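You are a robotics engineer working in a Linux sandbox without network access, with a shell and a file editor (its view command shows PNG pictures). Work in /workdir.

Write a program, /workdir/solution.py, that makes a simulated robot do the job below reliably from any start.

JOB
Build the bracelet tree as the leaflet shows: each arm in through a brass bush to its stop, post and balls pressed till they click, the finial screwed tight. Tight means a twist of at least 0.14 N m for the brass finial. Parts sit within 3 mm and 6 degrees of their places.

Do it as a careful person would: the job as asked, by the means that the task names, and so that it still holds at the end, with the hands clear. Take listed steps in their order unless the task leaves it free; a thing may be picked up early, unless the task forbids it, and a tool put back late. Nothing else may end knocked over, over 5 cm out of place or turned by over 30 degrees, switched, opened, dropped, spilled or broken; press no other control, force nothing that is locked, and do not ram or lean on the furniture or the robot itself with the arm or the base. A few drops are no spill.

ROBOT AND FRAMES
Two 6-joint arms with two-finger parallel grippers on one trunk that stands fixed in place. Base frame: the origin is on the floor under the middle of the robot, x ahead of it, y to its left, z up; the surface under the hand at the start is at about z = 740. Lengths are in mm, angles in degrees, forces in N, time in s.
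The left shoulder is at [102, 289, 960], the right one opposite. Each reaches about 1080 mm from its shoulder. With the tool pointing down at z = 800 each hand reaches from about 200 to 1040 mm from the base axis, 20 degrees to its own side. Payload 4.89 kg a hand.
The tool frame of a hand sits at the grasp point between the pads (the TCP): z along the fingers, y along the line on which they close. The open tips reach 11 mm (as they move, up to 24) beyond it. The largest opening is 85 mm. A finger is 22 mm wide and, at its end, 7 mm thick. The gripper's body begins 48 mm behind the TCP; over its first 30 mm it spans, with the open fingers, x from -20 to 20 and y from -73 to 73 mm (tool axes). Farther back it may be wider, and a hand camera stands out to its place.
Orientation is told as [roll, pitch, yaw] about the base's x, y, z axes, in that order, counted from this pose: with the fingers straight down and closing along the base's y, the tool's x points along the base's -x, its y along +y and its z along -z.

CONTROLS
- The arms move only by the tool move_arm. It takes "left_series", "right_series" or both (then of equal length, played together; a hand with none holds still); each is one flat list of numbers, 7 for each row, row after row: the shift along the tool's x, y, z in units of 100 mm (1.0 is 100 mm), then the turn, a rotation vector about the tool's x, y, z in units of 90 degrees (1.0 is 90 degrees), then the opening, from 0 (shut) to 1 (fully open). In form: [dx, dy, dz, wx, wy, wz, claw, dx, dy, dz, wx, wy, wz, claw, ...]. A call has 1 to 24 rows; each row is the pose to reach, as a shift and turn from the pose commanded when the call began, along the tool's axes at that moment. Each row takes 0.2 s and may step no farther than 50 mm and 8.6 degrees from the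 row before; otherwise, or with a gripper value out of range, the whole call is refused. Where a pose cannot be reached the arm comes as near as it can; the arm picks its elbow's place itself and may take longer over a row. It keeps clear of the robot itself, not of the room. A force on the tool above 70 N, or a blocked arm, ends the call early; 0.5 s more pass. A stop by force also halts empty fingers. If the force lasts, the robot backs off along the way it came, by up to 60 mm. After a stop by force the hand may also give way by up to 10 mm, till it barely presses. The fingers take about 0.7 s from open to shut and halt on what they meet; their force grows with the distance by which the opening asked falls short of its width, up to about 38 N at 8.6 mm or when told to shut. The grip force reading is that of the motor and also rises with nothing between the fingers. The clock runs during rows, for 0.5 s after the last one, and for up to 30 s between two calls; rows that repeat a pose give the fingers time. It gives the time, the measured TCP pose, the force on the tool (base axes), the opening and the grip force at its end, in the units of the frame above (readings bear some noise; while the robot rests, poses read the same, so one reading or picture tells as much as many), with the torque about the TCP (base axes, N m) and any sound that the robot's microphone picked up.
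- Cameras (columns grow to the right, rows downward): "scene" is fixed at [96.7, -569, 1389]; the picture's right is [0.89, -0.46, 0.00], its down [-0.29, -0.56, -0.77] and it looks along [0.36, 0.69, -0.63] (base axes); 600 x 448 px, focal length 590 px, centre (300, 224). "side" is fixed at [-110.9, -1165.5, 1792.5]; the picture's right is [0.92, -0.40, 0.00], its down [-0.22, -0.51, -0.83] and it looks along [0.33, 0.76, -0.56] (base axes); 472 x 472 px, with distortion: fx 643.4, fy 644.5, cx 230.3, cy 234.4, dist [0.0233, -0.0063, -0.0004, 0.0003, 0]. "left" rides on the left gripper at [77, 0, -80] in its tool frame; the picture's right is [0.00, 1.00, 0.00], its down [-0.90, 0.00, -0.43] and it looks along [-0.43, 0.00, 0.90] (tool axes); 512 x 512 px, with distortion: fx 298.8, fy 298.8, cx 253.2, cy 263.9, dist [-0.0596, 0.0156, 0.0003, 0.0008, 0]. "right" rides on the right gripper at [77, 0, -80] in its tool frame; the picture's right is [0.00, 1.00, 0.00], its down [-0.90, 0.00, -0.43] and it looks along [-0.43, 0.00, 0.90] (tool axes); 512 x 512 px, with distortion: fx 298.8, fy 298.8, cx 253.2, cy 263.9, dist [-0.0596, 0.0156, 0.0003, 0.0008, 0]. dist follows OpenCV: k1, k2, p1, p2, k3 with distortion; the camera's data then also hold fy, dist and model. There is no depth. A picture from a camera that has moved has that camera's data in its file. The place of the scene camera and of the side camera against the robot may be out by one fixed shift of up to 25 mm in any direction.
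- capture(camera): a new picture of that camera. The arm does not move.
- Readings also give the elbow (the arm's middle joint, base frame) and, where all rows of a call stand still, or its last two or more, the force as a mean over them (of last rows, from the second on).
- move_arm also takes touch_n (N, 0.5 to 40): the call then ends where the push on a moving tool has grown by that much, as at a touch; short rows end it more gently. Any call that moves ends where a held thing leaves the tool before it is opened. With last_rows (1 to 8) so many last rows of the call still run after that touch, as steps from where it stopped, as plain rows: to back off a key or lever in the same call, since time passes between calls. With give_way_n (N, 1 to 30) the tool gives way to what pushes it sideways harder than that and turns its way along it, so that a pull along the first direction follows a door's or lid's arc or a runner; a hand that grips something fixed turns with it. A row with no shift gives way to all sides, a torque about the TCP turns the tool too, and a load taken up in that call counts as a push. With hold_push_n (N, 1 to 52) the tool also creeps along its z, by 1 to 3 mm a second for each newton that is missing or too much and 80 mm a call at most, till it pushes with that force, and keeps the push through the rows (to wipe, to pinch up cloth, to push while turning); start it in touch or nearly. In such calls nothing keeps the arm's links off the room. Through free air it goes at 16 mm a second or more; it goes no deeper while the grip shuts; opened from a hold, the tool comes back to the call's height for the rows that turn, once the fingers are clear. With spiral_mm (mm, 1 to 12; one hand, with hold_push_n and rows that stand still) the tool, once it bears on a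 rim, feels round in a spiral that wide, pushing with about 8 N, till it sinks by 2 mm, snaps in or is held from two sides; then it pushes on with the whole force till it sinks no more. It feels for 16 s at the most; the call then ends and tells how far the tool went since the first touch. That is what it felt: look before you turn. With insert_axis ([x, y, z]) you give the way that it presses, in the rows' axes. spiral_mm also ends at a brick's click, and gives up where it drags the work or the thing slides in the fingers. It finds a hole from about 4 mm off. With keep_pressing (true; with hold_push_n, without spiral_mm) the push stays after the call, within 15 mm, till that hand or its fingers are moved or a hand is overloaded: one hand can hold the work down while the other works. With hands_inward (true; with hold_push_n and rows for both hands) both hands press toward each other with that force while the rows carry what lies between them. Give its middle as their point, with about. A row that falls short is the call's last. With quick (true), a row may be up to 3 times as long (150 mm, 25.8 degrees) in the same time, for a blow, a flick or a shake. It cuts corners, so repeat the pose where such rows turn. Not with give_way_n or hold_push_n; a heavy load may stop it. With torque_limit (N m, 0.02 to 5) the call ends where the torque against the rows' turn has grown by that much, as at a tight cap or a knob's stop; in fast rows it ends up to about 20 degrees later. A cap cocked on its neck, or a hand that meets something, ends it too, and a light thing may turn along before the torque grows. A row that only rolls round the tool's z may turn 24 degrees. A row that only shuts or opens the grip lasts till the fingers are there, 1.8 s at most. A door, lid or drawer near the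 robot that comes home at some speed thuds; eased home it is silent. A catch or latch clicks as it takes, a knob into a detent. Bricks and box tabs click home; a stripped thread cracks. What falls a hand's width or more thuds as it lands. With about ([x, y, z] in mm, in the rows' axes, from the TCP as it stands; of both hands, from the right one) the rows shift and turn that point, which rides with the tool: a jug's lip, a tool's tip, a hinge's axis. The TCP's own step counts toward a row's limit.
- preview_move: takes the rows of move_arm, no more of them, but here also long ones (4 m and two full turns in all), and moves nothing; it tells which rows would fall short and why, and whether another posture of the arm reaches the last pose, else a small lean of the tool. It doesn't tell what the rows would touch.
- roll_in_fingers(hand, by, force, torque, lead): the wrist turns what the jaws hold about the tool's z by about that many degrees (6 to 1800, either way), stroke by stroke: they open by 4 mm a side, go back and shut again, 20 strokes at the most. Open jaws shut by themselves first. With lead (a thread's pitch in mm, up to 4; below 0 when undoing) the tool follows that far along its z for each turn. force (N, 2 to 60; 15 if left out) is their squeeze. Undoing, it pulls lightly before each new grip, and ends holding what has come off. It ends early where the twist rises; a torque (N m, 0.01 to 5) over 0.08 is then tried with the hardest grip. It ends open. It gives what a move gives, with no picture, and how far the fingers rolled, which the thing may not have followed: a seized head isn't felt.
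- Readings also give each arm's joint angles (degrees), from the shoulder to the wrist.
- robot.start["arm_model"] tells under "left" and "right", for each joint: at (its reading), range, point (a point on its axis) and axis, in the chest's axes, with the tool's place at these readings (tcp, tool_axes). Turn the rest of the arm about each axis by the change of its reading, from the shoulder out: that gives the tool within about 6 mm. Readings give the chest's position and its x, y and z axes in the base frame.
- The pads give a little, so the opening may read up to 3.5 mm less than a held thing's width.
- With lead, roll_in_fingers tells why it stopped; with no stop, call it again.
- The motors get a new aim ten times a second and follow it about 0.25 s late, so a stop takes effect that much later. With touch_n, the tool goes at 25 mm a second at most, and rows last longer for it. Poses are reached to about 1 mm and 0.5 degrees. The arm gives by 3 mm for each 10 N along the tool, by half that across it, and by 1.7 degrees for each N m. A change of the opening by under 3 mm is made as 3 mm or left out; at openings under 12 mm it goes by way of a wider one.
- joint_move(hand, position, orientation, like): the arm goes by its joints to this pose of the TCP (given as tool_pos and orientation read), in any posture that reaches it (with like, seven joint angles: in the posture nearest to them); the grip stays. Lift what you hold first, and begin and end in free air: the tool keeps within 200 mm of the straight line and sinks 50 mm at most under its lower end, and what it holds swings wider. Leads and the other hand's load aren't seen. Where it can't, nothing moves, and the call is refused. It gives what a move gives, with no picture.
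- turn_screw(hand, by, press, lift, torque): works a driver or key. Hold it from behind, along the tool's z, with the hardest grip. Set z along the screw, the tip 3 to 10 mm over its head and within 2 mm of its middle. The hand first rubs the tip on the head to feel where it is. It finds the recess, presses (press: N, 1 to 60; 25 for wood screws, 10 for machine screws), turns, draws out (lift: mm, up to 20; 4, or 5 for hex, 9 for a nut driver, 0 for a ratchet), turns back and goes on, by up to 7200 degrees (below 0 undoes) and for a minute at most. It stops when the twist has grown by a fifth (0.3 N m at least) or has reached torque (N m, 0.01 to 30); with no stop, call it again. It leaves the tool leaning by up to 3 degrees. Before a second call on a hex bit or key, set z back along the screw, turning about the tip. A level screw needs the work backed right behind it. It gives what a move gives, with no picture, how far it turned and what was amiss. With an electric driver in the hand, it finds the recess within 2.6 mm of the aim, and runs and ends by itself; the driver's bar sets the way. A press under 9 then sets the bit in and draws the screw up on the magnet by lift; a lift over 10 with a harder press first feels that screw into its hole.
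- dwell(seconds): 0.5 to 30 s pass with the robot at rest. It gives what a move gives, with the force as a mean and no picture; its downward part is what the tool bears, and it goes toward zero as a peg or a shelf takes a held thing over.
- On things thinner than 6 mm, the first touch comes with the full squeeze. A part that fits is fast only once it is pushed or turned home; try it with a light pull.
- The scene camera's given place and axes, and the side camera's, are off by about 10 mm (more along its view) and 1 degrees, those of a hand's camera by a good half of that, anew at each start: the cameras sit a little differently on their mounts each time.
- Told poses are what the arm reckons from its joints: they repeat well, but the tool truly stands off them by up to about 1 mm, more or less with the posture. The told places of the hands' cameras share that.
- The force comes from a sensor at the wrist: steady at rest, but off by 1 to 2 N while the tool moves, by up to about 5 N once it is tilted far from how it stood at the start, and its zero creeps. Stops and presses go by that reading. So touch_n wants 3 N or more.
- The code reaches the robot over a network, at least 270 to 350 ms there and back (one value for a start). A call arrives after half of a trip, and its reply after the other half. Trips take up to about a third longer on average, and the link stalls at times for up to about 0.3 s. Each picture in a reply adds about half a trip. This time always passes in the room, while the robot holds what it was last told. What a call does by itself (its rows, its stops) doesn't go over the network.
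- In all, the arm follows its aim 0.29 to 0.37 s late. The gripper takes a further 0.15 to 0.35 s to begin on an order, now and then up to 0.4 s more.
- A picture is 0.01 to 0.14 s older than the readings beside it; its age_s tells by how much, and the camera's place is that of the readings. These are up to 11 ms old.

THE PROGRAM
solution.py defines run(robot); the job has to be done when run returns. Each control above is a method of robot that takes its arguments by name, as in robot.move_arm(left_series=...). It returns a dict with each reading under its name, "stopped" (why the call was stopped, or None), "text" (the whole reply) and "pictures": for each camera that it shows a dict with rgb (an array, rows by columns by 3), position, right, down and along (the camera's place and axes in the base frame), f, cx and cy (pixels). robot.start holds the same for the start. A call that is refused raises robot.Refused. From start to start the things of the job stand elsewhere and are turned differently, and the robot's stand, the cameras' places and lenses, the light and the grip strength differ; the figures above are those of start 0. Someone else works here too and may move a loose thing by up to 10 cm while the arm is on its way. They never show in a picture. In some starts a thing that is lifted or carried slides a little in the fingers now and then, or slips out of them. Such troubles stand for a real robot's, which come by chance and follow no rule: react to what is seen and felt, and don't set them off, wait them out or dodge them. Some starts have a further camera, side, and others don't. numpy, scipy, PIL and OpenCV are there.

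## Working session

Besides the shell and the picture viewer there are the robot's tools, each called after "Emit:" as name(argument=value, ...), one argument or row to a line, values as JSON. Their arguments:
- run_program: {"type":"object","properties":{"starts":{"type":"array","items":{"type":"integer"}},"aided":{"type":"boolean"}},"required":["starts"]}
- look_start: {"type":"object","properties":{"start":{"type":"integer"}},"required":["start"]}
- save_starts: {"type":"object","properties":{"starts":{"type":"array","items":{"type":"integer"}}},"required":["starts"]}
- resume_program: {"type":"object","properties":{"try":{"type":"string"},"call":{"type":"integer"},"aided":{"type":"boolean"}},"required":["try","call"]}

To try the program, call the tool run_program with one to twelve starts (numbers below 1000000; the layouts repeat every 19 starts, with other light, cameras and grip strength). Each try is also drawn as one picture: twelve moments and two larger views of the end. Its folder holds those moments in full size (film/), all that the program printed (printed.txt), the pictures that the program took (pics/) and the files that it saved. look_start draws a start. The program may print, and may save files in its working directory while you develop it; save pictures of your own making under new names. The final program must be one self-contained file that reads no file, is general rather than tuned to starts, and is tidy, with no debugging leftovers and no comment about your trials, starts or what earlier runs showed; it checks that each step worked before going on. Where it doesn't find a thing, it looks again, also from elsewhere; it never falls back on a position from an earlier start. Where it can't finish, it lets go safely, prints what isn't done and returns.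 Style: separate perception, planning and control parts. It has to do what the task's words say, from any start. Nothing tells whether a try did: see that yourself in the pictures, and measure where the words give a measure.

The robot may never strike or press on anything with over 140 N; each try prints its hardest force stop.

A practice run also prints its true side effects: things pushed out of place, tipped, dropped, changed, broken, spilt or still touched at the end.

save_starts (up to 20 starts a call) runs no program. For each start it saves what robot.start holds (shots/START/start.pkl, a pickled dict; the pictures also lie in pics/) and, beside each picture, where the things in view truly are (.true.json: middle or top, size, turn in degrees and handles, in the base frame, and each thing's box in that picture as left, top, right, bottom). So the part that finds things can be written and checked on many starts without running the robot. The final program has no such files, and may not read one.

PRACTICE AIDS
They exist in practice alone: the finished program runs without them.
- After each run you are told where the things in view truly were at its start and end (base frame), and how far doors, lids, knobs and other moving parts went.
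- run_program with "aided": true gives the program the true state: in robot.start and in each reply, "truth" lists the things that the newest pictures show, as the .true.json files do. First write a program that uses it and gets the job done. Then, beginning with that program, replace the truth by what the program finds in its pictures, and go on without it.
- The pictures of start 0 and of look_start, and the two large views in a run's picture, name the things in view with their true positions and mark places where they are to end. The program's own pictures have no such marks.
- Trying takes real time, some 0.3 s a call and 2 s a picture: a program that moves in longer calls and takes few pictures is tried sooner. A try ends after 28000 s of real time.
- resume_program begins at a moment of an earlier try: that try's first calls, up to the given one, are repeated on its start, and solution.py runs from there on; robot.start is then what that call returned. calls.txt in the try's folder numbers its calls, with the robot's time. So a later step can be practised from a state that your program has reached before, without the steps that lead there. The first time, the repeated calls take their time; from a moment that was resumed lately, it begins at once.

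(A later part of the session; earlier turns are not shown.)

```bash
cd /workdir; ls; ls runs | tail -8; wc -l src/*.py; cat build.sh; cat src/10_geometry.py src/20_camera.py
```

```text
__pycache__
build.sh
dev
lay
mont.py
pics
pm.py
runs
shots
solution.py
src
src_024
start0
truth.py
v
025_start7
025_start9
026_start19
026_start20
026_start24
026_start34
027_start0
027_start1
   423 src/10_geometry.py
   180 src/20_camera.py
   209 src/30_measure.py
   228 src/40_finding.py
   652 src/50_planning.py
   264 src/60_control.py
   275 src/65_sight.py
   500 src/70_job.py
  2731 total
#!/bin/bash
# ./build.sh        final file;   ./build.sh dev   with the dev hooks appended
cd /workdir; cat src/*.py > solution.py
if [ "$1" = dev ]; then printf '\n\n' >> solution.py; cat dev/${2:-hooks}.py >> solution.py; fi
python3 -m py_compile solution.py && wc -l solution.py
"""Builds the bracelet tree with two arms.

The parts of this file: geometry (frames, solids, shapes of the parts and of the robot),
perception (cameras, calibration, finding and measuring), planning (clearance, paths, choice of
views), control (moves and grips), and the steps of the job. Units: mm, degrees, N.
"""
import contextlib
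import copy
import functools
import itertools
import math
import re

import cv2
import numpy as np
from scipy import ndimage
from scipy.optimize import least_squares
from scipy.spatial.transform import Rotation

# ----------------------------------------------------------------------------------------------
# Geometry
# ----------------------------------------------------------------------------------------------

X, Y, Z = np.eye(3)
ORIGIN = np.zeros(3)
HANDS = ("left", "right")
TABLE = 740.0


class Setback(Exception):
    """A search, a move or a check has failed; the step may be tried again."""


class Blocked(Setback):
    """No free way leads to a pose."""


def norm(v):
    return np.linalg.norm(v, axis=-1)


def unit(v):
    v = np.asarray(v, float)
    return v / np.maximum(norm(v), 1e-9)[..., None]


def wrap(angle, period=360.0):
    return (angle + period / 2) % period - period / 2


def heading(azimuth):
    return np.array([math.cos(math.radians(azimuth)), math.sin(math.radians(azimuth)), 0.0])


def azimuth_of(v):
    return math.degrees(math.atan2(v[1], v[0]))


def angle_between(a, b):
    return math.degrees(math.acos(np.clip(unit(a) @ unit(b), -1, 1)))


def rotation(vector):
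    return Rotation.from_rotvec(vector, degrees=True).as_matrix()


def rotation_vector(matrix):
    return Rotation.from_matrix(matrix).as_rotvec(degrees=True)


def axes(z, x):
    """The rotation with the given z axis whose x axis is nearest to the given one."""
    z = unit(z)
    x = unit(x - z * (z @ x))
    return np.column_stack([x, np.cross(z, x), z])


def pose(position=(0, 0, 0), matrix=None):
    result = np.eye(4)
    result[:3, 3] = position
    if matrix is not None:
        result[:3, :3] = matrix
    return result


def inverse(t):
    return pose(-t[:3, :3].T @ t[:3, 3], t[:3, :3].T)


def place(t, points):
    return np.asarray(points, float) @ t[:3, :3].T + t[:3, 3]


def shifted(t, shift):
    return pose(t[:3, 3] + shift, t[:3, :3])


def upright(position, yaw):
    return pose(position, rotation(Z * yaw))


def separation(a, b):
    """Distance and angle between two poses."""
    return norm(a[:3, 3] - b[:3, 3]), norm(rotation_vector(a[:3, :3].T @ b[:3, :3]))


def blend(a, b, share):
    turn = rotation(share * rotation_vector(a[:3, :3].T @ b[:3, :3]))
    return pose(a[:3, 3] + share * (b[:3, 3] - a[:3, 3]), a[:3, :3] @ turn)


def line(a, b, step, turn=7.5):
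    """Poses on the straight way from a (left out) to b."""
    distance, angle = separation(a, b)
    count = max(1, math.ceil(max(distance / step, angle / turn)))
    return [blend(a, b, (i + 1) / count) for i in range(count)]


def level_grid(low, high, step, height):
    xs, ys = (np.arange(a, b, step) for a, b in zip(low, high))
    return np.stack(np.meshgrid(xs, ys, [height], indexing="ij"), -1)[:, :, 0]


def leaning(azimuth, lean):
    """Tool axes for fingers that point down, leaning toward the azimuth, camera behind."""
    return rotation(Z * azimuth) @ rotation(-Y * lean) @ np.diag([-1.0, 1.0, -1.0])


RED, BRASS, PALE, WHITE, DARK, GREEN, OTHER = range(7)
BOX, CYLINDER, SPHERE = (0, 0, 0), (1, 1, 0), (1, 1, 1)


class Solids:
    """Boxes, cylinders and spheres, held in arrays for distance and ray queries."""

    def __init__(self, frames=(), half=(), round_axes=(), colour=()):
        self.frames = np.asarray(frames, float).reshape(-1, 4, 4)
        self.half = np.asarray(half, float).reshape(-1, 3)
        self.round_axes = np.asarray(round_axes, float).reshape(-1, 3)
        self.colour = np.asarray(colour, int)

    def _arrays(self):
        return self.frames, self.half, self.round_axes, self.colour

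    def __len__(self):
        return len(self.half)

    def __getitem__(self, index):
        return Solids(*(a[index] for a in self._arrays()))

    def __add__(self, other):
        return Solids(*(np.concatenate(pair) for pair in zip(self._arrays(), other._arrays())))

    def at(self, t):
        return Solids(t @ self.frames, self.half, self.round_axes, self.colour)

    def grown(self, margin):
        return Solids(self.frames, self.half + margin, self.round_axes, self.colour)

    @property
    def bottom(self):
        """The height of the lowest point."""
        down = np.abs(self.frames[:, 2, :3]) * self.half
        depth = (down * (1 - self.round_axes)).sum(1) + norm(down * self.round_axes)
        return (self.frames[:, 2, 3] - depth).min()

    def _local(self, points):
        matrices = self.frames[:, :3, :3]
        return points @ matrices - self.frames[:, None, :3, 3] @ matrices

    def distance(self, points):
        """Signed distance of each point from each solid: solids by points."""
        local = self._local(points)
        mask = self.round_axes[:, None]
        radial = norm(local * mask) - self.half[:, :1]
        gaps = np.where(mask > 0, -1e6, np.abs(local) - self.half[:, None])
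        gaps[..., 0] = np.where(mask[..., 0] > 0, radial, gaps[..., 0])
        return norm(np.maximum(gaps, 0)) + np.minimum(gaps.max(-1), 0)

    def first_hit(self, origin, rays, grow=0.0):
        """Range and colour of what each ray meets first (inf and OTHER for nothing)."""
        if not len(self):
            return np.full(len(rays), np.inf), np.full(len(rays), OTHER)
        start = self._local(origin[None])
        way = rays @ self.frames[:, :3, :3]
        way = np.where(np.abs(way) < 1e-9, 1e-9, way)
        half, mask = self.half[:, None] + grow, self.round_axes[:, None]
        near = ((-np.sign(way) * half - start) / way).max(-1)
        far = ((np.sign(way) * half - start) / way).min(-1)
        a = (way * way * mask).sum(-1) + 1e-12
        b = (way * start * mask).sum(-1)
        square = b * b - a * ((start * start * mask).sum(-1) - half[..., 0] ** 2)
        root = np.sqrt(np.maximum(square, 0))
        near, far = np.maximum(near, (-b - root) / a), np.minimum(far, (-b + root) / a)
        ranges = np.where((square >= 0) & (near < far) & (near > 0), near, np.inf)
        nearest = ranges.min(0)
        return nearest, np.where(np.isfinite(nearest), self.colour[ranges.argmin(0)], OTHER)

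    def spheres(self):
        """Rows of centre and radius that fill the solids."""
        rows = []
        for frame, half, mask in zip(self.frames, self.half, self.round_axes):
            radius = half[0] if mask[0] else half.min()
            span = np.maximum(half - radius, 0) * (1 - mask)
            ticks = [np.linspace(-s, s, 1 + math.ceil(2 * s / max(radius, 11))) for s in span]
            rows += [[*place(frame, p), radius] for p in itertools.product(*ticks)]
        return np.array(rows).reshape(-1, 4)


def box(centre, size, colour=OTHER, matrix=None):
    return Solids(pose(centre, matrix), np.array(size) / 2, BOX, [colour])


def rod(a, b, radius, colour=OTHER):
    a, b = np.asarray(a, float), np.asarray(b, float)
    matrix = axes(b - a, np.eye(3)[np.abs(b - a).argmin()])
    return Solids(pose((a + b) / 2, matrix), [radius, radius, norm(b - a) / 2], CYLINDER, [colour])


def globe(centre, radius, colour=OTHER):
    return Solids(pose(centre), [radius] * 3, SPHERE, [colour])


def union(solids):
    return sum(solids, Solids())


class Shape:
    """A kind of part: its solids, the flat marks on its faces, the width that the fingers hold,
    and the turn about its z after which it fits its seat again (None for a round one)."""

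    def __init__(self, name, solids, marks=Solids(), width=0.0, period=None):
        self.name, self.solids, self.marks = name, solids, marks
        self.width, self.period = width, period
        self.middle = np.average(solids.frames[:, :3, 3], 0, solids.half.prod(1))


class Part:
    """A thing of some shape. It lies loose, or rides on a carrier: a hand or another part.

    astray: it has to be looked for."""

    def __init__(self, shape, at):
        self.shape, self.carrier, self.offset, self.astray = shape, None, at, False

    @property
    def pose(self):
        return self.offset if self.carrier is None else self.carrier.pose @ self.offset

    @pose.setter
    def pose(self, at):
        self.offset = at if self.carrier is None else inverse(self.carrier.pose) @ at

    @property
    def position(self):
        return self.pose[:3, 3]

    @property
    def solids(self):
        return self.shape.solids.at(self.pose)

    def attach(self, carrier):
        self.carrier, self.pose = carrier, self.pose

    def fall(self):
        self.attach(None)
        self.pose, self.astray = shifted(self.pose, Z * (TABLE - self.position[2])), True


# The post's frame: origin at the shoulder above the tenon, z up, x out of the face with three
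# bushes, y out of the face with two. An arm's frame: z toward its pin, origin on the post's axis
# when it is at its stop. A ball's frame: origin at its centre, z out of its hole.
FOOT_HEIGHT = 30.0
POST_SIDE, POST_HEIGHT, TENON_LENGTH, STUD_LENGTH = 30.0, 254.5, 18.5, 9.0
HOLES = [(X, 70.0), (X, 150.0), (X, 230.0), (Y, 110.0), (Y, 190.0)]
KNOB, KNOB_RADIUS, SHOULDER, PIN_TIP = -82.7, 11.5, 72.0, 82.0
ARM_PLAY = SHOULDER - POST_SIDE / 2
BALL_RADIUS, BALL_FLAT = 12.0, 9.0
THREAD_LEAD = 1.0


def _post_marks():
    marks = Solids()
    for normal, height in HOLES:
        face = normal * POST_SIDE / 2
        marks += rod(Z * height + face * 0.99, Z * height + face * 1.01, 12.5, BRASS)
        for side in (face, -face):
            marks += rod(Z * height + side * 0.99, Z * height + side * 1.01, 7.2, DARK)
    return marks


FOOT = Shape("foot", rod(-30 * Z, -16 * Z, 70, RED) + rod(-16 * Z, -0.8 * Z, 60, RED),
             box((0, 0, 0), (20.4, 20.4, 0.02), DARK))
POST = Shape("post", box(Z * POST_HEIGHT / 2, (POST_SIDE, POST_SIDE, POST_HEIGHT), RED)
             + box(-Z * TENON_LENGTH / 2, (19.5, 19.5, TENON_LENGTH), PALE)
             + rod(Z * POST_HEIGHT, Z * (POST_HEIGHT + STUD_LENGTH), 2.8, BRASS),
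             _post_marks(), width=POST_SIDE, period=90)
COLLAR = Shape("collar", union(box((19.3, 0, 8), (7, 45.6, 16), BRASS).at(upright((0, 0, 0), a))
                               for a in (0, 90, 180, 270)), width=46, period=90)
ARM = Shape("arm", globe(KNOB * Z, KNOB_RADIUS, RED) + rod(KNOB * Z, (SHOULDER - 1) * Z, 6.85, RED)
            + rod((SHOULDER - 1) * Z, (PIN_TIP - 0.7) * Z, 3.9, RED)
            + rod(-20.2 * Z, -15 * Z, 9.45, BRASS), width=14)
BALL = Shape("ball", globe((0, 0, 0), BALL_RADIUS, WHITE), width=24)
FINIAL = Shape("finial", rod(0 * Z, 12 * Z, 14.2, BRASS)
               + union(globe(z * Z, 0.455 * (35.5 - z), BRASS) for z in (12, 17, 21.5, 25.5, 29, 32)),
               width=28)
ARM_ENDS = Shape("arm", ARM.solids[[0, 3]] + BALL.solids.at(pose(Z * PIN_TIP)))


def tip_reach(opening):
    """How far the finger tips stand beyond the TCP."""
    return 24 - 0.93 * (57 - math.sqrt(57 ** 2 - (opening / 2 - 5.1) ** 2))


def _link(a, b, width, thickness):
    a, b = np.asarray(a, float), np.asarray(b, float)
    return box((a + b) / 2, (width, thickness, norm(b - a) + thickness), matrix=axes(b - a, X))


@functools.cache
def gripper_solids(opening):
    """Fingers, palm, camera and last wrist link, in the tool frame."""
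    tip, gap = tip_reach(opening), opening / 2
    solids = (box((0, 0, -76), (30, 80, 56)) + rod(-103 * Z, -295 * Z, 39)
              + box((-44, 0, -103), (22, 40, 38)) + rod((35, 0, -125), (75, 0, -108), 6)
              + box((84, 0, -101), (27, 42, 25), matrix=rotation(-25.5 * Y)))
    for side in (-1, 1):
        mirror = np.array([1, side, 1])
        bend = mirror * (0, 56 + 0.1 * opening, -65 - 0.28 * opening)
        solids += box(mirror * (0, gap + 6.5, tip - 19), (22, 13, 38))
        solids += _link(mirror * (0, gap + 7, tip - 46), mirror * (0, 13, -80), 39, 13)
        solids += _link(mirror * (0, gap + 24, tip - 51), bend, 28, 15)
        solids += _link(bend, mirror * (0, 33, -88), 28, 15)
    return solids


class Kinematics:
    """One six-joint arm, elbow up and wrist unflipped. Joint angles are in degrees."""

    UPPER, FORE, OFFSET, WRIST, TOOL = 425.0, 392.0, 134.0, 100.0, 242.0
    LOW = np.array([-100, -60, 18, 15, 22, -168])
    HIGH = np.array([100, 90, 157.5, 215, 143, 168])

    def __init__(self, base):
        self.base = np.asarray(base, float)
        self.side = math.copysign(1, base[1])

    def inverse(self, tool):
        """Joint angles for a tool pose, or None where it is out of reach."""
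        z, back = tool[:3, 2], -tool[:3, 0]
        wrist = tool[:3, 3] - self.TOOL * z - self.base
        radius = math.hypot(wrist[0], wrist[1])
        if radius <= self.OFFSET:
            return None
        azimuth = azimuth_of(wrist) + self.side * math.degrees(math.asin(self.OFFSET / radius))
        out, lateral = heading(azimuth), heading(azimuth + 90)
        link = unit(np.cross(z, lateral))
        joint = wrist - self.WRIST * link
        u, v = joint @ out, joint[2]
        cosine = (u * u + v * v - self.UPPER ** 2 - self.FORE ** 2) / (2 * self.UPPER * self.FORE)
        if abs(cosine) > 1:
            return None
        elbow = math.acos(cosine)
        shoulder = math.atan2(u, v) - math.atan2(self.FORE * math.sin(elbow),
                                                 self.UPPER + self.FORE * cosine)
        pitch = shoulder + elbow + math.atan2(link[2], link @ out)
        roll = -self.side * math.atan2(np.cross(link, back) @ z, link @ back)
        swing = math.acos(np.clip(-self.side * (z @ lateral), -1, 1))
        return np.array([-self.side * azimuth, *np.degrees([shoulder, elbow, pitch, swing, roll])])

    def allows(self, q):
        return q is not None and bool(np.all((q >= self.LOW) & (q <= self.HIGH)))

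    def forward(self, q):
        """Tool poses and skeleton points for rows of joint angles.

        The points: shoulder, upper arm's start and end, forearm's start and end, and the middles
        of the last two wrist joints."""
        q = np.radians(np.atleast_2d(q)).T[..., None]
        out = X * np.cos(q[0]) - self.side * Y * np.sin(q[0])
        lateral = np.cross(Z, out)
        inward = -self.side * self.OFFSET * lateral
        elbow = self.base + self.UPPER * (out * np.sin(q[1]) + Z * np.cos(q[1]))
        end = elbow + self.FORE * (out * np.sin(q[1] + q[2]) + Z * np.cos(q[1] + q[2]))
        link = out * np.cos(q[1] + q[2] - q[3]) - Z * np.sin(q[1] + q[2] - q[3])
        wrist = end + inward + self.WRIST * link
        z = np.sin(q[4]) * np.cross(lateral, link) - self.side * np.cos(q[4]) * lateral
        x = self.side * np.sin(q[5]) * np.cross(z, link) - np.cos(q[5]) * link
        tools = np.tile(np.eye(4), (len(z), 1, 1))
        tools[:, :3] = np.stack([x, np.cross(z, x), z, wrist + self.TOOL * z], -1)
        shoulder = np.broadcast_to(self.base, out.shape)
        return tools, np.stack([shoulder, shoulder + inward, elbow + inward, elbow, end,
                                end + inward, wrist], 1)

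    def link_solids(self, q):
        """Base, shoulder, upper arm, elbow, forearm and two wrist links, in this order."""
        p = self.forward(q)[1][0]

        def housing(a, b, radius):
            way = unit(b - a)
            return rod(a - radius * way, b + radius * way, radius)

        return (rod(p[0] - 165 * Z, p[0] + 70 * Z, 72) + housing(p[0], p[1], 63)
                + rod(p[1], p[2], 50) + housing(p[2], p[3], 62) + rod(p[3], p[4], 42)
                + housing(p[4], p[5], 45) + housing(p[5], p[6], 45))


class Limb:
    """What is known of one arm: joint angles, the tool's pose, the opening, the held part, and
    joint angles that it has turned out not to reach."""

    def __init__(self, name, base):
        self.name, self.kinematics, self.barred = name, Kinematics(base), []
        self.joints, self.pose, self.opening, self.load = np.zeros(6), np.eye(4), 0.0, None

    @property
    def position(self):
        return self.pose[:3, 3]

    @property
    def solids(self):
        gripper = gripper_solids(round(self.opening)).at(self.pose)
        return self.kinematics.link_solids(self.joints) + gripper

# ----------------------------------------------------------------------------------------------
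# Perception: cameras and their calibration
# ----------------------------------------------------------------------------------------------

CAMERA_MOUNT = pose((77, 0, -80), np.column_stack([Y, (-0.9023, 0, -0.4312), (-0.4312, 0, 0.9023)]))
TABLE_COLOUR = np.array([119, 134.5, 126])


class Camera:
    """A hand's camera: its lens, how it truly sits on its mount, and the gains that undo its
    colour cast."""

    def __init__(self, picture):
        self.focal = np.array([picture["f"], picture.get("fy", picture["f"])])
        self.centre = np.array([picture["cx"], picture["cy"]])
        self.distortion = np.array(picture.get("dist", np.zeros(5)), float)
        self.size = np.array(picture["rgb"].shape[1::-1])
        self.correction = np.eye(4)
        self.gains = np.ones(3, np.float32)

    def pixels(self, local):
        """Pixels of points in the camera's frame; far off the picture for those not in view."""
        x, y = np.moveaxis(local[..., :2] / np.maximum(local[..., 2:], 1e-3), -1, 0)
        k1, k2, p1, p2, k3 = self.distortion
        r2 = x * x + y * y
        gain = 1 + r2 * (k1 + r2 * (k2 + r2 * k3))
        bent = np.stack([x * gain + 2 * p1 * x * y + p2 * (r2 + 2 * x * x),
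                         y * gain + 2 * p2 * x * y + p1 * (r2 + 2 * y * y)], -1)
        return np.where(r2[..., None] < 2.5, bent * self.focal + self.centre, -1e4)

    def directions(self, pixels):
        matrix = np.diag([*self.focal, 1.0])
        matrix[:2, 2] = self.centre
        flat = cv2.undistortPoints(np.array(pixels, float).reshape(-1, 1, 2), matrix,
                                   self.distortion).reshape(-1, 2)
        return unit(np.column_stack([flat, np.ones(len(flat))]))


def sample(image, pixels):
    """An image's values at rows and columns of pixels; zero outside it."""
    grid = pixels.astype(np.float32)
    return cv2.remap(image, grid[..., 0], grid[..., 1], cv2.INTER_LINEAR)


def tints(colours):
    """Redness, yellowness and brightness of colours, as logarithms."""
    r, g, b = np.moveaxis(np.log(colours + 8), -1, 0)
    return r - g, g - b, (r + g + b) / 3


class View:
    """A camera at a pose, with what it saw there and the robot's solids that were in its way."""

    def __init__(self, camera, told, robot, rgb=None):
        self.camera, self.told, self.robot, self.rgb = camera, told, robot, rgb
        self.nudge = np.zeros(3)

    def image(self):
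        gains = self.camera.gains
        return cv2.GaussianBlur(np.minimum(self.rgb * gains, 255 * gains.min()), (0, 0), 0.6)

    def glare(self):
        """For each pixel, from 0 to 1, how near it is to being burnt out."""
        return np.clip((self.rgb[..., :2].max(2).astype(np.float32) - 230) / 18, 0, 1)

    @property
    def pose(self):
        return shifted(self.told @ self.camera.correction, self.nudge)

    def project(self, points):
        return self.camera.pixels(place(inverse(self.pose), points))

    def shows(self, pixels, border):
        return np.all((pixels > border) & (pixels < self.camera.size - 1 - border), -1)

    def has_in_sight(self, point, screens):
        way = point - self.pose[:3, 3]
        return (self.robot + screens).first_hit(self.pose[:3, 3], unit(way)[None])[0][0] > norm(way)

    def likeness(self, colour):
        """For each pixel, from 0 to 1, how well it fits a colour."""
        red, yellow, bright = tints(self.image)
        tests = {RED: [(red - 0.18) / 0.12, (red - yellow + 0.1) / 0.1],
                 BRASS: [(yellow - 0.34) / 0.14, (yellow - red - 0.15) / 0.12],
                 WHITE: [(red + 0.06) / 0.04, (0.12 - red) / 0.04, (0.22 - yellow) / 0.05,
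                         (bright - 4.3) / 0.3],
                 GREEN: [(-0.04 - red) / 0.04, (red + 0.26) / 0.04, (yellow + 0.05) / 0.04,
                         (0.22 - yellow) / 0.04, (bright - 3.6) / 0.3]}[colour]
        floor = self.glare if colour == BRASS else 0
        return np.clip(np.min(tests, 0), floor, 1).astype(np.float32)

    def open_pixels(self, screens):
        """For each pixel, whether it looks past the robot and past other solids."""
        ticks = [np.arange(4, size, 8) for size in self.camera.size]
        rays = self.camera.directions(np.stack(np.meshgrid(*ticks), -1)) @ self.pose[:3, :3].T
        ranges = (self.robot + screens).first_hit(self.pose[:3, 3], rays, 1.5)[0]
        clear = (ranges > (self.pose[2, 3] - TABLE) / np.maximum(-rays[:, 2], 1e-3) - 10)
        clear = ndimage.binary_erosion(clear.reshape(len(ticks[1]), -1), border_value=1)
        return cv2.resize(clear.astype(np.float32), tuple(self.camera.size))


def balance_colours(views):
    """Sets a camera's colour gains from the table top: the commonest colour before the robot."""
    grid = level_grid((280, -450), (760, 500), 10, TABLE)
    colours = []
    for view in views:
        pixels = view.project(grid)
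        colours.append(sample(view.rgb, pixels)[sample(view.open_pixels(Solids()), pixels) > 0.99])
    colours = np.concatenate(colours).astype(np.float32)
    if len(colours) < 200:
        raise Setback("the table isn't seen")
    hues, common = np.column_stack(tints(colours)[:2]), np.ones(len(colours), bool)
    for width in (0.15, 0.08, 0.05):
        gaps = norm(hues - np.median(hues[common], 0))
        common = gaps <= max(width, gaps.min())
    brightness = colours[common].sum(1, keepdims=True) + 1
    table = np.median(colours[common] / brightness, 0) * np.median(brightness)
    views[0].camera.gains[:] = TABLE_COLOUR / np.maximum(table, 1)


def told_camera_pose(picture):
    return pose(picture["position"], axes(picture["along"], np.asarray(picture["right"], float)))


class Matches:
    """Features that pairs of one camera's views have in common."""

    def __init__(self, views):
        sift = cv2.SIFT_create(contrastThreshold=0.015, enable_precise_upscale=True)
        greys = [np.minimum((v.rgb * v.camera.gains).mean(2), 255).astype(np.uint8) for v in views]
        found = [sift.detectAndCompute(grey, None) for grey in greys]
        pairs, pixels = [], []
        for i, j in itertools.combinations(range(len(views)), 2):
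            (points_i, codes_i), (points_j, codes_j) = found[i], found[j]
            if min(len(points_i), len(points_j)) < 2:
                continue
            for best, second in cv2.BFMatcher().knnMatch(codes_i, codes_j, k=2):
                a, b = points_i[best.queryIdx], points_j[best.trainIdx]
                if best.distance < 0.8 * second.distance and a.size < 12 < math.dist(a.pt, b.pt):
                    pairs.append((i, j))
                    pixels += [a.pt, b.pt]
        self.told = np.array([v.told for v in views])
        self.pairs = np.array(pairs, int).reshape(-1, 2)
        self.rays = views[0].camera.directions(pixels).reshape(-1, 2, 3) if pixels else None

    def meet(self, correction):
        """Where the two rays of each match meet, by how many pixels they miss, and the sine of
        the angle between them."""
        frames = (self.told @ correction)[self.pairs]
        rays = np.einsum("nkij,nkj->nki", frames[..., :3, :3], self.rays)
        baseline = frames[:, 1, :3, 3] - frames[:, 0, :3, 3]
        sides = np.cross(baseline[:, None], rays)
        miss = 300 * (sides[:, 0] * rays[:, 1]).sum(1) / np.sqrt((sides ** 2).sum((1, 2)) + 1e-9)
        across = np.cross(rays[:, 0], rays[:, 1])
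        depth = (sides[:, 1] * across).sum(1) / ((across ** 2).sum(1) + 1e-9)
        return frames[:, 0, :3, 3] + depth[:, None] * rays[:, 0], miss, norm(across) * (depth > 60)


def calibrate(views):
    """Finds how a camera sits on its mount. Returns the points that its views agree on."""
    matches = Matches(views)
    if matches.rays is None:
        return np.zeros((0, 3))
    _, miss, sine = matches.meet(np.eye(4))
    usable = (np.abs(miss) < 15) & (sine > 0.08)

    def residuals(x):
        return matches.meet(pose(x[:3], rotation(x[3:])))[1][usable]

    x = np.zeros(6)
    if usable.sum() > 100:
        for scale in (4, 1, 0.4):
            x = least_squares(residuals, x, loss="cauchy", f_scale=scale).x
    views[0].camera.correction = pose(x[:3], rotation(x[3:]))
    points, miss, sine = matches.meet(views[0].camera.correction)
    return points[usable & (np.abs(miss) < 0.6) & (sine > 0.15)]
```

```bash
cd /workdir; cat src/30_measure.py src/40_finding.py
```

```text
# ----------------------------------------------------------------------------------------------
# Perception: measuring a part by its edges
# ----------------------------------------------------------------------------------------------

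EDGE_SPACING = 2.0
COLOUR_STEP = np.array([[1.3, -1.3, 0], [0, 1.3, -1.3], [0.25, 0.25, 0.25]]).T


def _segment(a, b):
    count = max(2, min(60, int(norm(b - a) / EDGE_SPACING)))
    shares = (np.arange(count)[:, None] + 0.5) / count
    return a + shares * (b - a), np.tile(unit(b - a), (count, 1))


def _circle(centre, matrix, radius):
    count = int(np.clip(2 * math.pi * radius / EDGE_SPACING, 14, 100))
    angles = np.arange(count)[:, None] * 2 * math.pi / count
    u, v = matrix[:, 0], matrix[:, 1]
    return (centre + radius * (u * np.cos(angles) + v * np.sin(angles)),
            v * np.cos(angles) - u * np.sin(angles))


def _curves(half, mask, eye):
    """The curves that may bound one solid for an eye in its frame, as points and tangents."""
    radius, flat = half[0], half[2] < 0.2
    if mask[2]:
        share = (radius / norm(eye)) ** 2
        matrix = axes(eye, np.eye(3)[np.abs(eye).argmin()])
        return [_circle(eye * share, matrix, radius * math.sqrt(1 - share))]
    if mask[0]:
        curves = [_circle(Z * z, np.eye(3), radius) for z in ([0] if flat else [-half[2], half[2]])]
        if not flat and norm(eye[:2]) > radius:
            swing = math.degrees(math.acos(radius / norm(eye[:2])))
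            for side in (-swing, swing):
                rim = radius * heading(azimuth_of(eye) + side)
                curves.append(_segment(rim - Z * half[2], rim + Z * half[2]))
        return curves
    curves = []
    for axis, (i, j) in enumerate([(1, 2), (0, 2), (0, 1)]):
        for a, b in itertools.product((-1, 1), repeat=2):
            if (a * eye[i] > half[i]) != (b * eye[j] > half[j]) and not (flat and axis == 2):
                middle = np.zeros(3)
                middle[[i, j]] = a * half[i], b * half[j]
                way = np.eye(3)[axis] * half[axis]
                curves.append(_segment(middle - way, middle + way))
    return curves


class Edges:
    """Samples of a part's edges that a view can see against another colour."""

    def __init__(self, shape, at, view, others):
        eye = view.pose[:3, 3]
        solids = shape.solids.at(at)
        drawn = solids + shape.marks.at(at)
        rows = []
        for index, frame in enumerate(drawn.frames):
            local_eye = place(inverse(frame), eye)
            if index >= len(solids) and abs(unit(local_eye)[2]) < 0.3:
                continue
            for points, tangents in _curves(drawn.half[index], drawn.round_axes[index], local_eye):
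                rows.append(np.column_stack([place(frame, points), tangents @ frame[:3, :3].T,
                                             np.full(len(points), index)]))
        rows = np.concatenate(rows)
        rows = rows[view.shows(view.project(rows[:, :3]), 6)]
        points, tangents, index = rows[:, :3], rows[:, 3:6], rows[:, 6].astype(int)
        ranges, rays = norm(points - eye), unit(points - eye)
        outward = np.cross(rays, tangents)
        sideways = norm(outward)
        outward = unit(outward)
        outward *= np.sign(((points - drawn.frames[index, :3, 3]) * outward).sum(1))[:, None]
        scene = solids + others
        clear = (sideways > 0.3) & (scene.first_hit(eye, rays, -0.4)[0] > ranges - 0.5)
        clear &= view.robot.first_hit(eye, rays, 1.5)[0] > ranges
        beside, behind = scene.first_hit(eye, unit(rays + 0.006 * outward))
        keep = clear & (behind != drawn.colour[index]) & (beside > ranges - 25)
        self.points, self.index, self.behind = points[keep], index[keep], behind[keep]
        self.colour = drawn.colour[self.index]
        self.pixels = view.project(self.points)
        along = unit(view.project(self.points + 0.1 * tangents[keep]) - self.pixels)
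        self.normals = along[:, ::-1] * (1, -1)
        away = view.project(self.points + 0.1 * outward[keep]) - self.pixels
        self.normals *= np.sign((away * self.normals).sum(1))[:, None]
        self.gradient = np.stack([((view.project(self.points + 0.1 * axis) - self.pixels)
                                   * self.normals).sum(1) * 10 for axis in np.eye(3)], 1)

    def jacobian(self, pivot):
        """Pixels along each normal for a shift (mm) and turn (degrees) in the pivot's frame."""
        gradient = self.gradient @ pivot[:3, :3]
        lever = place(inverse(pivot), self.points)
        return np.column_stack([gradient, np.radians(np.cross(lever, gradient))])

    def nearness(self, pivot, focus):
        return 1 / (1 + (norm(self.points - pivot[:3, 3]) / focus) ** 2)

    def search(self, view, span):
        """Offsets and strengths of the steps of the right kind along each sample's normal."""
        offsets = np.arange(-span - 2.5, span + 2.6, 0.5)
        lines = self.pixels[:, None] + offsets[:, None] * self.normals[:, None]
        along = self.normals[:, None, ::-1] * (1, -1)
        colours = sum(sample(view.image, lines + k * along) for k in (-1, 0, 1)) / 3
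        slope = norm((colours[:, 6:-2] - colours[:, 2:-6]) @ COLOUR_STEP)
        before, here, after = slope[:, :-2], slope[:, 1:-1], slope[:, 2:]
        peak = (here >= before) & (here > after)
        exact = offsets[5:-5] + 0.25 * (after - before) / np.maximum(2 * here - before - after, 1e-6)
        inner, outer = tints(colours[:, 1:-9]), tints(colours[:, 9:-1])
        red, yellow, bright = (a - b for a, b in zip(inner, outer))
        gold, gold_outside = (y - 0.5 * np.maximum(r, 0) for r, y, _ in (inner, outer))
        glare = sample(view.glare, lines)
        brass = np.minimum((gold - gold_outside) / np.maximum(0.75 * gold, 0.28), gold / 0.3)
        contrast = here / (colours[:, 5:-5].mean(-1) + 25)
        kind = self.colour[:, None]
        fitting = np.select(
            [kind == RED, kind == BRASS, kind == DARK, kind == PALE],
            [np.minimum(red / np.maximum(0.6 * inner[0], 0.25), inner[0] / 0.25),
             np.maximum(brass, (glare[:, 1:-9] - glare[:, 9:-1]) * (gold_outside < 0.3)),
             -bright / 0.4, np.where(self.behind[:, None] == RED, -red, red + yellow) / 0.25],
            (0.4 - np.hypot(inner[0], inner[1])) / 0.12)
        return exact, peak * np.clip(fitting, 0, 1) * np.clip(contrast / 0.2, 0, 1)


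class Fit:
    """A measured pose, with the number of edges expected there and the share of them found."""

    def __init__(self, at, found):
        self.pose, self.count = at, len(found)
        self.support = float(np.mean(found)) if len(found) else 0.0

    @property
    def good(self):
        return self.support > 0.42 and self.count >= 14

    @property
    def evidence(self):
        return self.count * (self.support - 0.35)


class Subject:
    """Something to measure: a shape near a pose, among other solids.

    doubt: how far the pose may be off along and about the shape's own axes, at the pivot.
    focus: the distance from the pivot within which edges count most."""

    def __init__(self, shape, at, doubt, others, pivot=None, focus=1000.0):
        self.shape, self.pose, self.others, self.focus = shape, at, others, focus
        self.hinge = pose(shape.middle if pivot is None else pivot)
        self.stiffness = 1.5 / np.square(np.maximum(doubt, 0.01))

    def information(self, view):
        """What a view would tell of the pose: the inverse of its covariance at the pivot."""
        edges, pivot = Edges(self.shape, self.pose, view, self.others), self.pose @ self.hinge
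        jacobian, nearness = edges.jacobian(pivot), edges.nearness(pivot, self.focus)
        return (jacobian.T * nearness) @ jacobian / (1 + nearness.sum() / 40)


def _pick(offsets, strengths, expected, spread):
    """For each sample the likeliest step near where it is expected, and its weight."""
    likely = strengths * np.exp(-0.5 * ((offsets - expected[:, None]) / spread) ** 2)
    best = np.arange(len(likely)), likely.argmax(1)
    return offsets[best], likely[best]


def _fit_edges(subjects, views, span, slack):
    """Fits the subjects' poses, and a small shift of each view, searching so many pixels around."""
    first = 6 * len(subjects)
    prior = np.diag(np.concatenate([*(s.stiffness for s in subjects),
                                    np.full(3 * len(views), 1.5 / slack ** 2)]))
    poses, total = [subject.pose for subject in subjects], np.zeros(len(prior))
    for reach, widening in ((span, 30), (min(span, 4), 2), (2, 1)):
        blocks = []
        for (i, subject), (j, view) in itertools.product(enumerate(subjects), enumerate(views)):
            nudge = slice(first + 3 * j, first + 3 * j + 3)
            view.nudge, pivot = total[nudge].copy(), poses[i] @ subject.hinge
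            edges = Edges(subject.shape, poses[i], view, subject.others)
            if len(edges.points):
                jacobian = np.zeros((len(edges.points), len(prior)))
                jacobian[:, 6 * i:6 * i + 6], jacobian[:, nudge] = edges.jacobian(pivot), -edges.gradient
                blocks.append((jacobian, edges.nearness(pivot, widening * subject.focus),
                               np.full(len(jacobian), i), *edges.search(view, reach)))
        if not blocks:
            return [Fit(subject.pose, []) for subject in subjects]
        jacobian, nearness, owner, offsets, strengths = map(np.concatenate, zip(*blocks))
        step = np.zeros(len(prior))
        for spread in np.geomspace(reach * 0.6, max(0.6, reach * 0.15), 10):
            seen, weights = _pick(offsets, strengths, jacobian @ step, spread)
            weighted = jacobian.T * weights * nearness / max(1.0, spread / 2)
            step = np.linalg.solve(weighted @ jacobian + prior, weighted @ seen - prior @ total)
        total += step
        poses = [at @ s.hinge @ pose(move[:3], rotation(move[3:])) @ inverse(s.hinge)
                 for at, s, move in zip(poses, subjects, step[:first].reshape(-1, 6))]
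    found = _pick(offsets, strengths, jacobian @ step, 1.2)[1] > 0.3
    return [Fit(at, found[owner == i]) for i, at in enumerate(poses)]


def measure(subjects, views, slack=0.01):
    """Fits for subjects that the same views show: a near search, and a wide one if that isn't
    well supported. slack: by how many mm the views may disagree."""
    fits = _fit_edges(subjects, views, 10, slack)
    if min(fit.support for fit in fits) > 0.8:
        return fits
    return max(fits, _fit_edges(subjects, views, 26, slack),
               key=lambda fits: sum(fit.support for fit in fits))


def likeliest(shape, poses, doubt, others, views):
    """The fit, begun from one of some poses, for which the views hold most evidence."""
    return max((_fit_edges([Subject(shape, at, doubt, others)], views, 10, 0.01)[0] for at in poses),
               key=lambda fit: fit.evidence)


# ----------------------------------------------------------------------------------------------
# Perception: the room and the loose parts
# ----------------------------------------------------------------------------------------------

TABLE_DEPTH, LEAFLET_WIDTH, LEAFLET_TOP = 722.0, 420.0, TABLE + 268


def find_leaflet(points):
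    """The frame of the leaning sheet that holds most of the points: origin at its middle, x along
    it, z out of its front."""
    points = points[(points[:, 2] > TABLE + 25) & (points[:, 2] < LEAFLET_TOP)]
    if len(points) < 30:
        raise Setback("the leaflet isn't seen")
    random, best = np.random.default_rng(0), np.zeros(len(points), bool)
    for a, b, c in points[random.integers(len(points), size=(400, 3))]:
        normal = unit(np.cross(b - a, c - a))
        near = (np.abs((points - a) @ normal) < 6) & (norm(points - a) < LEAFLET_WIDTH)
        if 0.15 < abs(normal[2]) < 0.85 and near.sum() > best.sum():
            best = near
    if best.sum() < 30:
        raise Setback("the leaflet isn't seen")
    middle = points[best].mean(0)
    normal = np.linalg.svd(points[best] - middle, full_matrices=False)[2][2]
    normal *= np.sign(normal[2])
    frame = pose(middle, axes(normal, np.cross(Z, normal)))
    across = np.percentile(place(inverse(frame), points[best])[:, 0], (0.5, 99.5)).mean()
    return frame @ pose((across, ((TABLE + LEAFLET_TOP) / 2 - middle[2]) / frame[2, 1], 0))


def leaflet_solids(leaflet):
    """The sheet and the prop behind it."""
    length, width = (LEAFLET_TOP - TABLE) / leaflet[2, 1], LEAFLET_WIDTH + 40
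    top = place(leaflet, (0, length / 2, 0))
    prop = box((-25, 0, (TABLE - top[2]) / 2), (50, width, top[2] - TABLE))
    return (box((0, 0, -10), (width, length, 20)).at(leaflet)
            + prop.at(upright(top, azimuth_of(leaflet[:3, 2]))))


class Room:
    """The table top's extent, and what stands on it, from where the views see the bare table."""

    CORNER, FINE, CELL, TALLEST = np.array([100, -1100]), 5, 20, 280

    def __init__(self, views):
        self.views = views
        self.bare = [cv2.erode(v.likeness(GREEN), np.ones((3, 3))) * v.open_pixels(Solids())
                     for v in views]
        grid = level_grid(self.CORNER, (1300, 1300), self.FINE, TABLE)
        seen = ndimage.binary_opening(self._free(grid), iterations=3)
        if seen.sum() < 2000:
            raise Setback("the table isn't seen")
        seen &= grid[..., 0] < np.percentile(grid[seen][:, 0], 0.1) + TABLE_DEPTH
        self.low, self.high = np.percentile(grid[seen][:, :2], (0.1, 99.9), axis=0)
        self.spaces = ndimage.distance_transform_edt(seen) * self.FINE

    def space(self, points):
        """How far the bare table reaches around each point."""
        cells = (points[:, :2] - self.CORNER) / self.FINE
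        return ndimage.map_coordinates(self.spaces, cells.T, order=1)

    def _free(self, grid):
        return np.any([sample(bare, view.project(grid)) > 0.5
                       for view, bare in zip(self.views, self.bare)], 0)

    def walls(self):
        """Whatever lies beyond the table's far edge and ends counts as a wall, and so do the
        shelves that line the left wall behind the table."""
        (near, right), (far, left) = self.low, self.high
        return (box((far + 205, 0, 1000), (400, 4000, 2000))
                + box((0, left + 205, 1000), (4000, 400, 2000))
                + box((0, right - 205, 1000), (4000, 400, 2000))
                + box((near - 760, left - 180, 1000), (600, 400, 2000)))

    def clutter(self, known):
        """Blocks over the places, away from the known solids, where something may stand."""
        ground = level_grid(self.low + 30, self.high - 20, self.CELL, TABLE)
        heights = np.full(ground.shape[:2], self.TALLEST)
        for height in (220, 160, 110, 60, 30, 0):
            heights[self._free(ground + Z * height)] = height
        for height in range(20, self.TALLEST, 40):
            gaps = known.distance(ground.reshape(-1, 3) + Z * height).min(0)
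            heights[gaps.reshape(heights.shape) < (60 if height == 20 else 35)] = 0
        heights = ndimage.maximum_filter(heights, 2, origin=-1)[::2, ::2]
        blocks = []
        for row, points in zip(heights, ground[::2, ::2] + self.CELL / 2 * (X + Y)):
            for height, run in itertools.groupby(zip(row, points), key=lambda cell: cell[0]):
                run = np.array([point for _, point in run])
                if height > 30:
                    size = (2 * self.CELL, 2 * self.CELL * len(run), height)
                    blocks.append(box(run.mean(0) + Z * height / 2, size))
        return union(blocks)


def lying(height):
    return pose(Z * (TABLE + height), axes(X, Y))


class Resting:
    """How a shape rests on the table: its pose at no yaw, the yaw after which its outline repeats,
    how far a first guess may be off, and the poses that share that outline."""

    def __init__(self, at, period, doubt, variants):
        self.pose, self.period, self.doubt, self.variants = at, period, doubt, variants

    def widened(self, doubt, variants=()):
        return Resting(self.pose, self.period, doubt, [*self.variants, *variants])

    def tilt(self, at):
        """By how many degrees a pose is tipped from this one."""
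        return abs(angle_between(at[:3, 2], Z) - angle_between(self.pose[:3, 2], Z))


def turns(step, end=360):
    return [upright(ORIGIN, angle) for angle in range(0, end, step)]


def _both_ways(variants, length):
    return variants + [pose(Z * length, rotation(180 * Y)) @ variant for variant in variants]


RESTING = {
    FOOT: Resting(pose(Z * (TABLE + FOOT_HEIGHT)), 1, [6, 6, 1, 0, 0, 8], turns(15, 90)),
    POST: Resting(lying(POST_SIDE / 2) @ pose(-Z * POST_HEIGHT / 2), 180, [4, 4, 6, 2, 2, 0],
                  _both_ways(turns(90), POST_HEIGHT)),
    COLLAR: Resting(pose(Z * TABLE), 90, [5, 5, 1, 0, 0, 5], [pose()]),
    ARM: Resting(lying(24) @ pose(Z * 6), 180, [4, 6, 6, 1.5, 2, 0], _both_ways([pose()], -12)),
    BALL: Resting(pose(Z * (TABLE + 17), rotation(180 * Y)), 1, [5, 5, 1.5, 0, 0, 0], [pose()]),
    FINIAL: Resting(pose(Z * (TABLE + 8)), 1, [5, 5, 1.5, 0, 0, 0], [pose()]),
}
BALL_TILTS = (60, 90, 120, 152, 180)
FALLEN = {
    FOOT: RESTING[FOOT],
    POST: RESTING[POST].widened([5, 5, 6, 4, 4, 0]),
    COLLAR: RESTING[COLLAR].widened(
        [5] * 6, [turn @ pose((11.3, 0, 22.8), rotation(90 * Y)) for turn in turns(90)]),
    ARM: RESTING[ARM].widened([6, 6, 6, 4, 4, 0], _both_ways([pose(-14 * Y)], -12)),
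    BALL: RESTING[BALL].widened([5, 5, 5, 0, 0, 0]),
    FINIAL: RESTING[FINIAL].widened(
        [5, 5, 5, 8, 8, 0], [turn @ pose((-10, 0, height), rotation(tilt * Y))
                             for tilt, height in ((90, 10), (120, 14)) for turn in turns(30)]),
}


class Finder:
    """Looks for loose parts in an area of the table."""

    STEP = 2.5

    def __init__(self, views, low, high, screens):
        self.views, self.low, self.high = views, low, high
        self.open = [view.open_pixels(screens) for view in views]

    def _weights(self, points):
        """For each view, how well it sees the points: steeply, from near and unhindered."""
        weights = []
        for view, clear in zip(self.views, self.open):
            way = view.pose[:3, 3] - points
            steep = way[..., 2] / norm(way)
            weights.append(sample(clear, view.project(points)) * steep ** 8 * (400 / norm(way)) ** 2)
        return np.array(weights)

    def _outline(self, solids, height):
        """A filter that answers to the solids' outline from above."""
        reach = self.STEP * math.ceil((norm(solids.frames[:, :2, 3]) + norm(solids.half)).max()
                                      / self.STEP + 4)
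        grid = level_grid((-reach,) * 2, (reach + 1,) * 2, self.STEP, height)
        colours = solids.first_hit(Z * 1e5, unit(grid.reshape(-1, 3) - Z * 1e5))[1]
        colours = colours.reshape(grid.shape[:2])
        inside = colours == solids.colour[0]
        around = ndimage.binary_dilation(inside, iterations=3) & (colours == OTHER)
        return inside / inside.sum() - 1.5 * around / around.sum()

    def guesses(self, shape):
        """Poses at which a shape may rest, the likeliest first, each with its best views."""
        resting = RESTING[shape]
        solids = shape.solids.at(resting.pose)
        height = place(resting.pose, shape.middle)[2] + (10 if shape is FOOT else 4)
        grid = level_grid(self.low, self.high, self.STEP, height)
        weights = self._weights(grid) + 1e-6
        plan = sum(w * sample(v.likeness(solids.colour[0]), v.project(grid))
                   for v, w in zip(self.views, weights)) / weights.sum(0)
        yaws = np.arange(0, resting.period, 5)
        scores = np.array([cv2.filter2D(plan, -1, self._outline(solids.at(upright(ORIGIN, yaw)), height))
                           for yaw in yaws])
        score = scores.max(0)
        while score.max() > 0.25:
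            cell = np.unravel_index(score.argmax(), score.shape)
            guess = upright(grid[cell] * (1, 1, 0), yaws[scores[:, *cell].argmax()]) @ resting.pose
            gaps = shape.solids.at(guess).distance(grid.reshape(-1, 3)).min(0)
            score[gaps.reshape(score.shape) < 14] = score[cell] = 0
            yield guess, [self.views[i] for i in np.argsort(-weights[:, *cell])[:4]]

    def find(self, shape, count, others, fallen=False):
        """The best fits for up to so many parts of a shape, away from the other solids."""
        resting, fits = (FALLEN if fallen else RESTING)[shape], []
        for guess, views in itertools.islice(self.guesses(shape), count + 25):
            middle = place(guess, shape.middle)
            if middle[0] < self.low[0] + 30 or len(others) and others.distance(middle[None]).min() < 8:
                continue
            fit = likeliest(shape, [guess @ v for v in resting.variants], resting.doubt, others, views)
            if fit.good and fit.support > 0.55:
                fits.append(fit)
                others += shape.solids.at(fit.pose)
            if sum(fit.support > 0.75 for fit in fits) == count or len(fits) == count + 2:
                break
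        return sorted(fits, key=lambda fit: -fit.support)[:count]


def hole_direction(centre, views):
    """Which way a ball's hole points: where a view shows a dark spot, else straight down."""
    ways = unit([heading(azimuth) + Z * math.tan(math.radians(elevation))
                 for elevation in range(-36, 90, 6) for azimuth in range(0, 360, 6)])
    ring = np.array([heading(azimuth) for azimuth in range(0, 360, 45)])
    rings = np.array([ring @ axes(way, Z).T for way in ways])
    darkness = np.zeros(len(ways))
    for view in views:
        eye, bright = view.pose[:3, 3], tints(view.image)[2]
        inner, outer = (sample(bright, view.project(centre + BALL_FLAT * ways[:, None] + r * rings))
                        for r in (2.3, 6))
        facing = ways @ unit(eye - centre) > 0.4
        darkness = np.maximum(darkness, facing * (outer - inner).min(1))
    if darkness.max() < 0.15:
        return -Z
    way = ways[darkness.argmax()]
    tilt = min(BALL_TILTS, key=lambda tilt: abs(tilt - angle_between(way, -Z)))
    return rotation(tilt * heading(azimuth_of(way) - 90)) @ -Z
```

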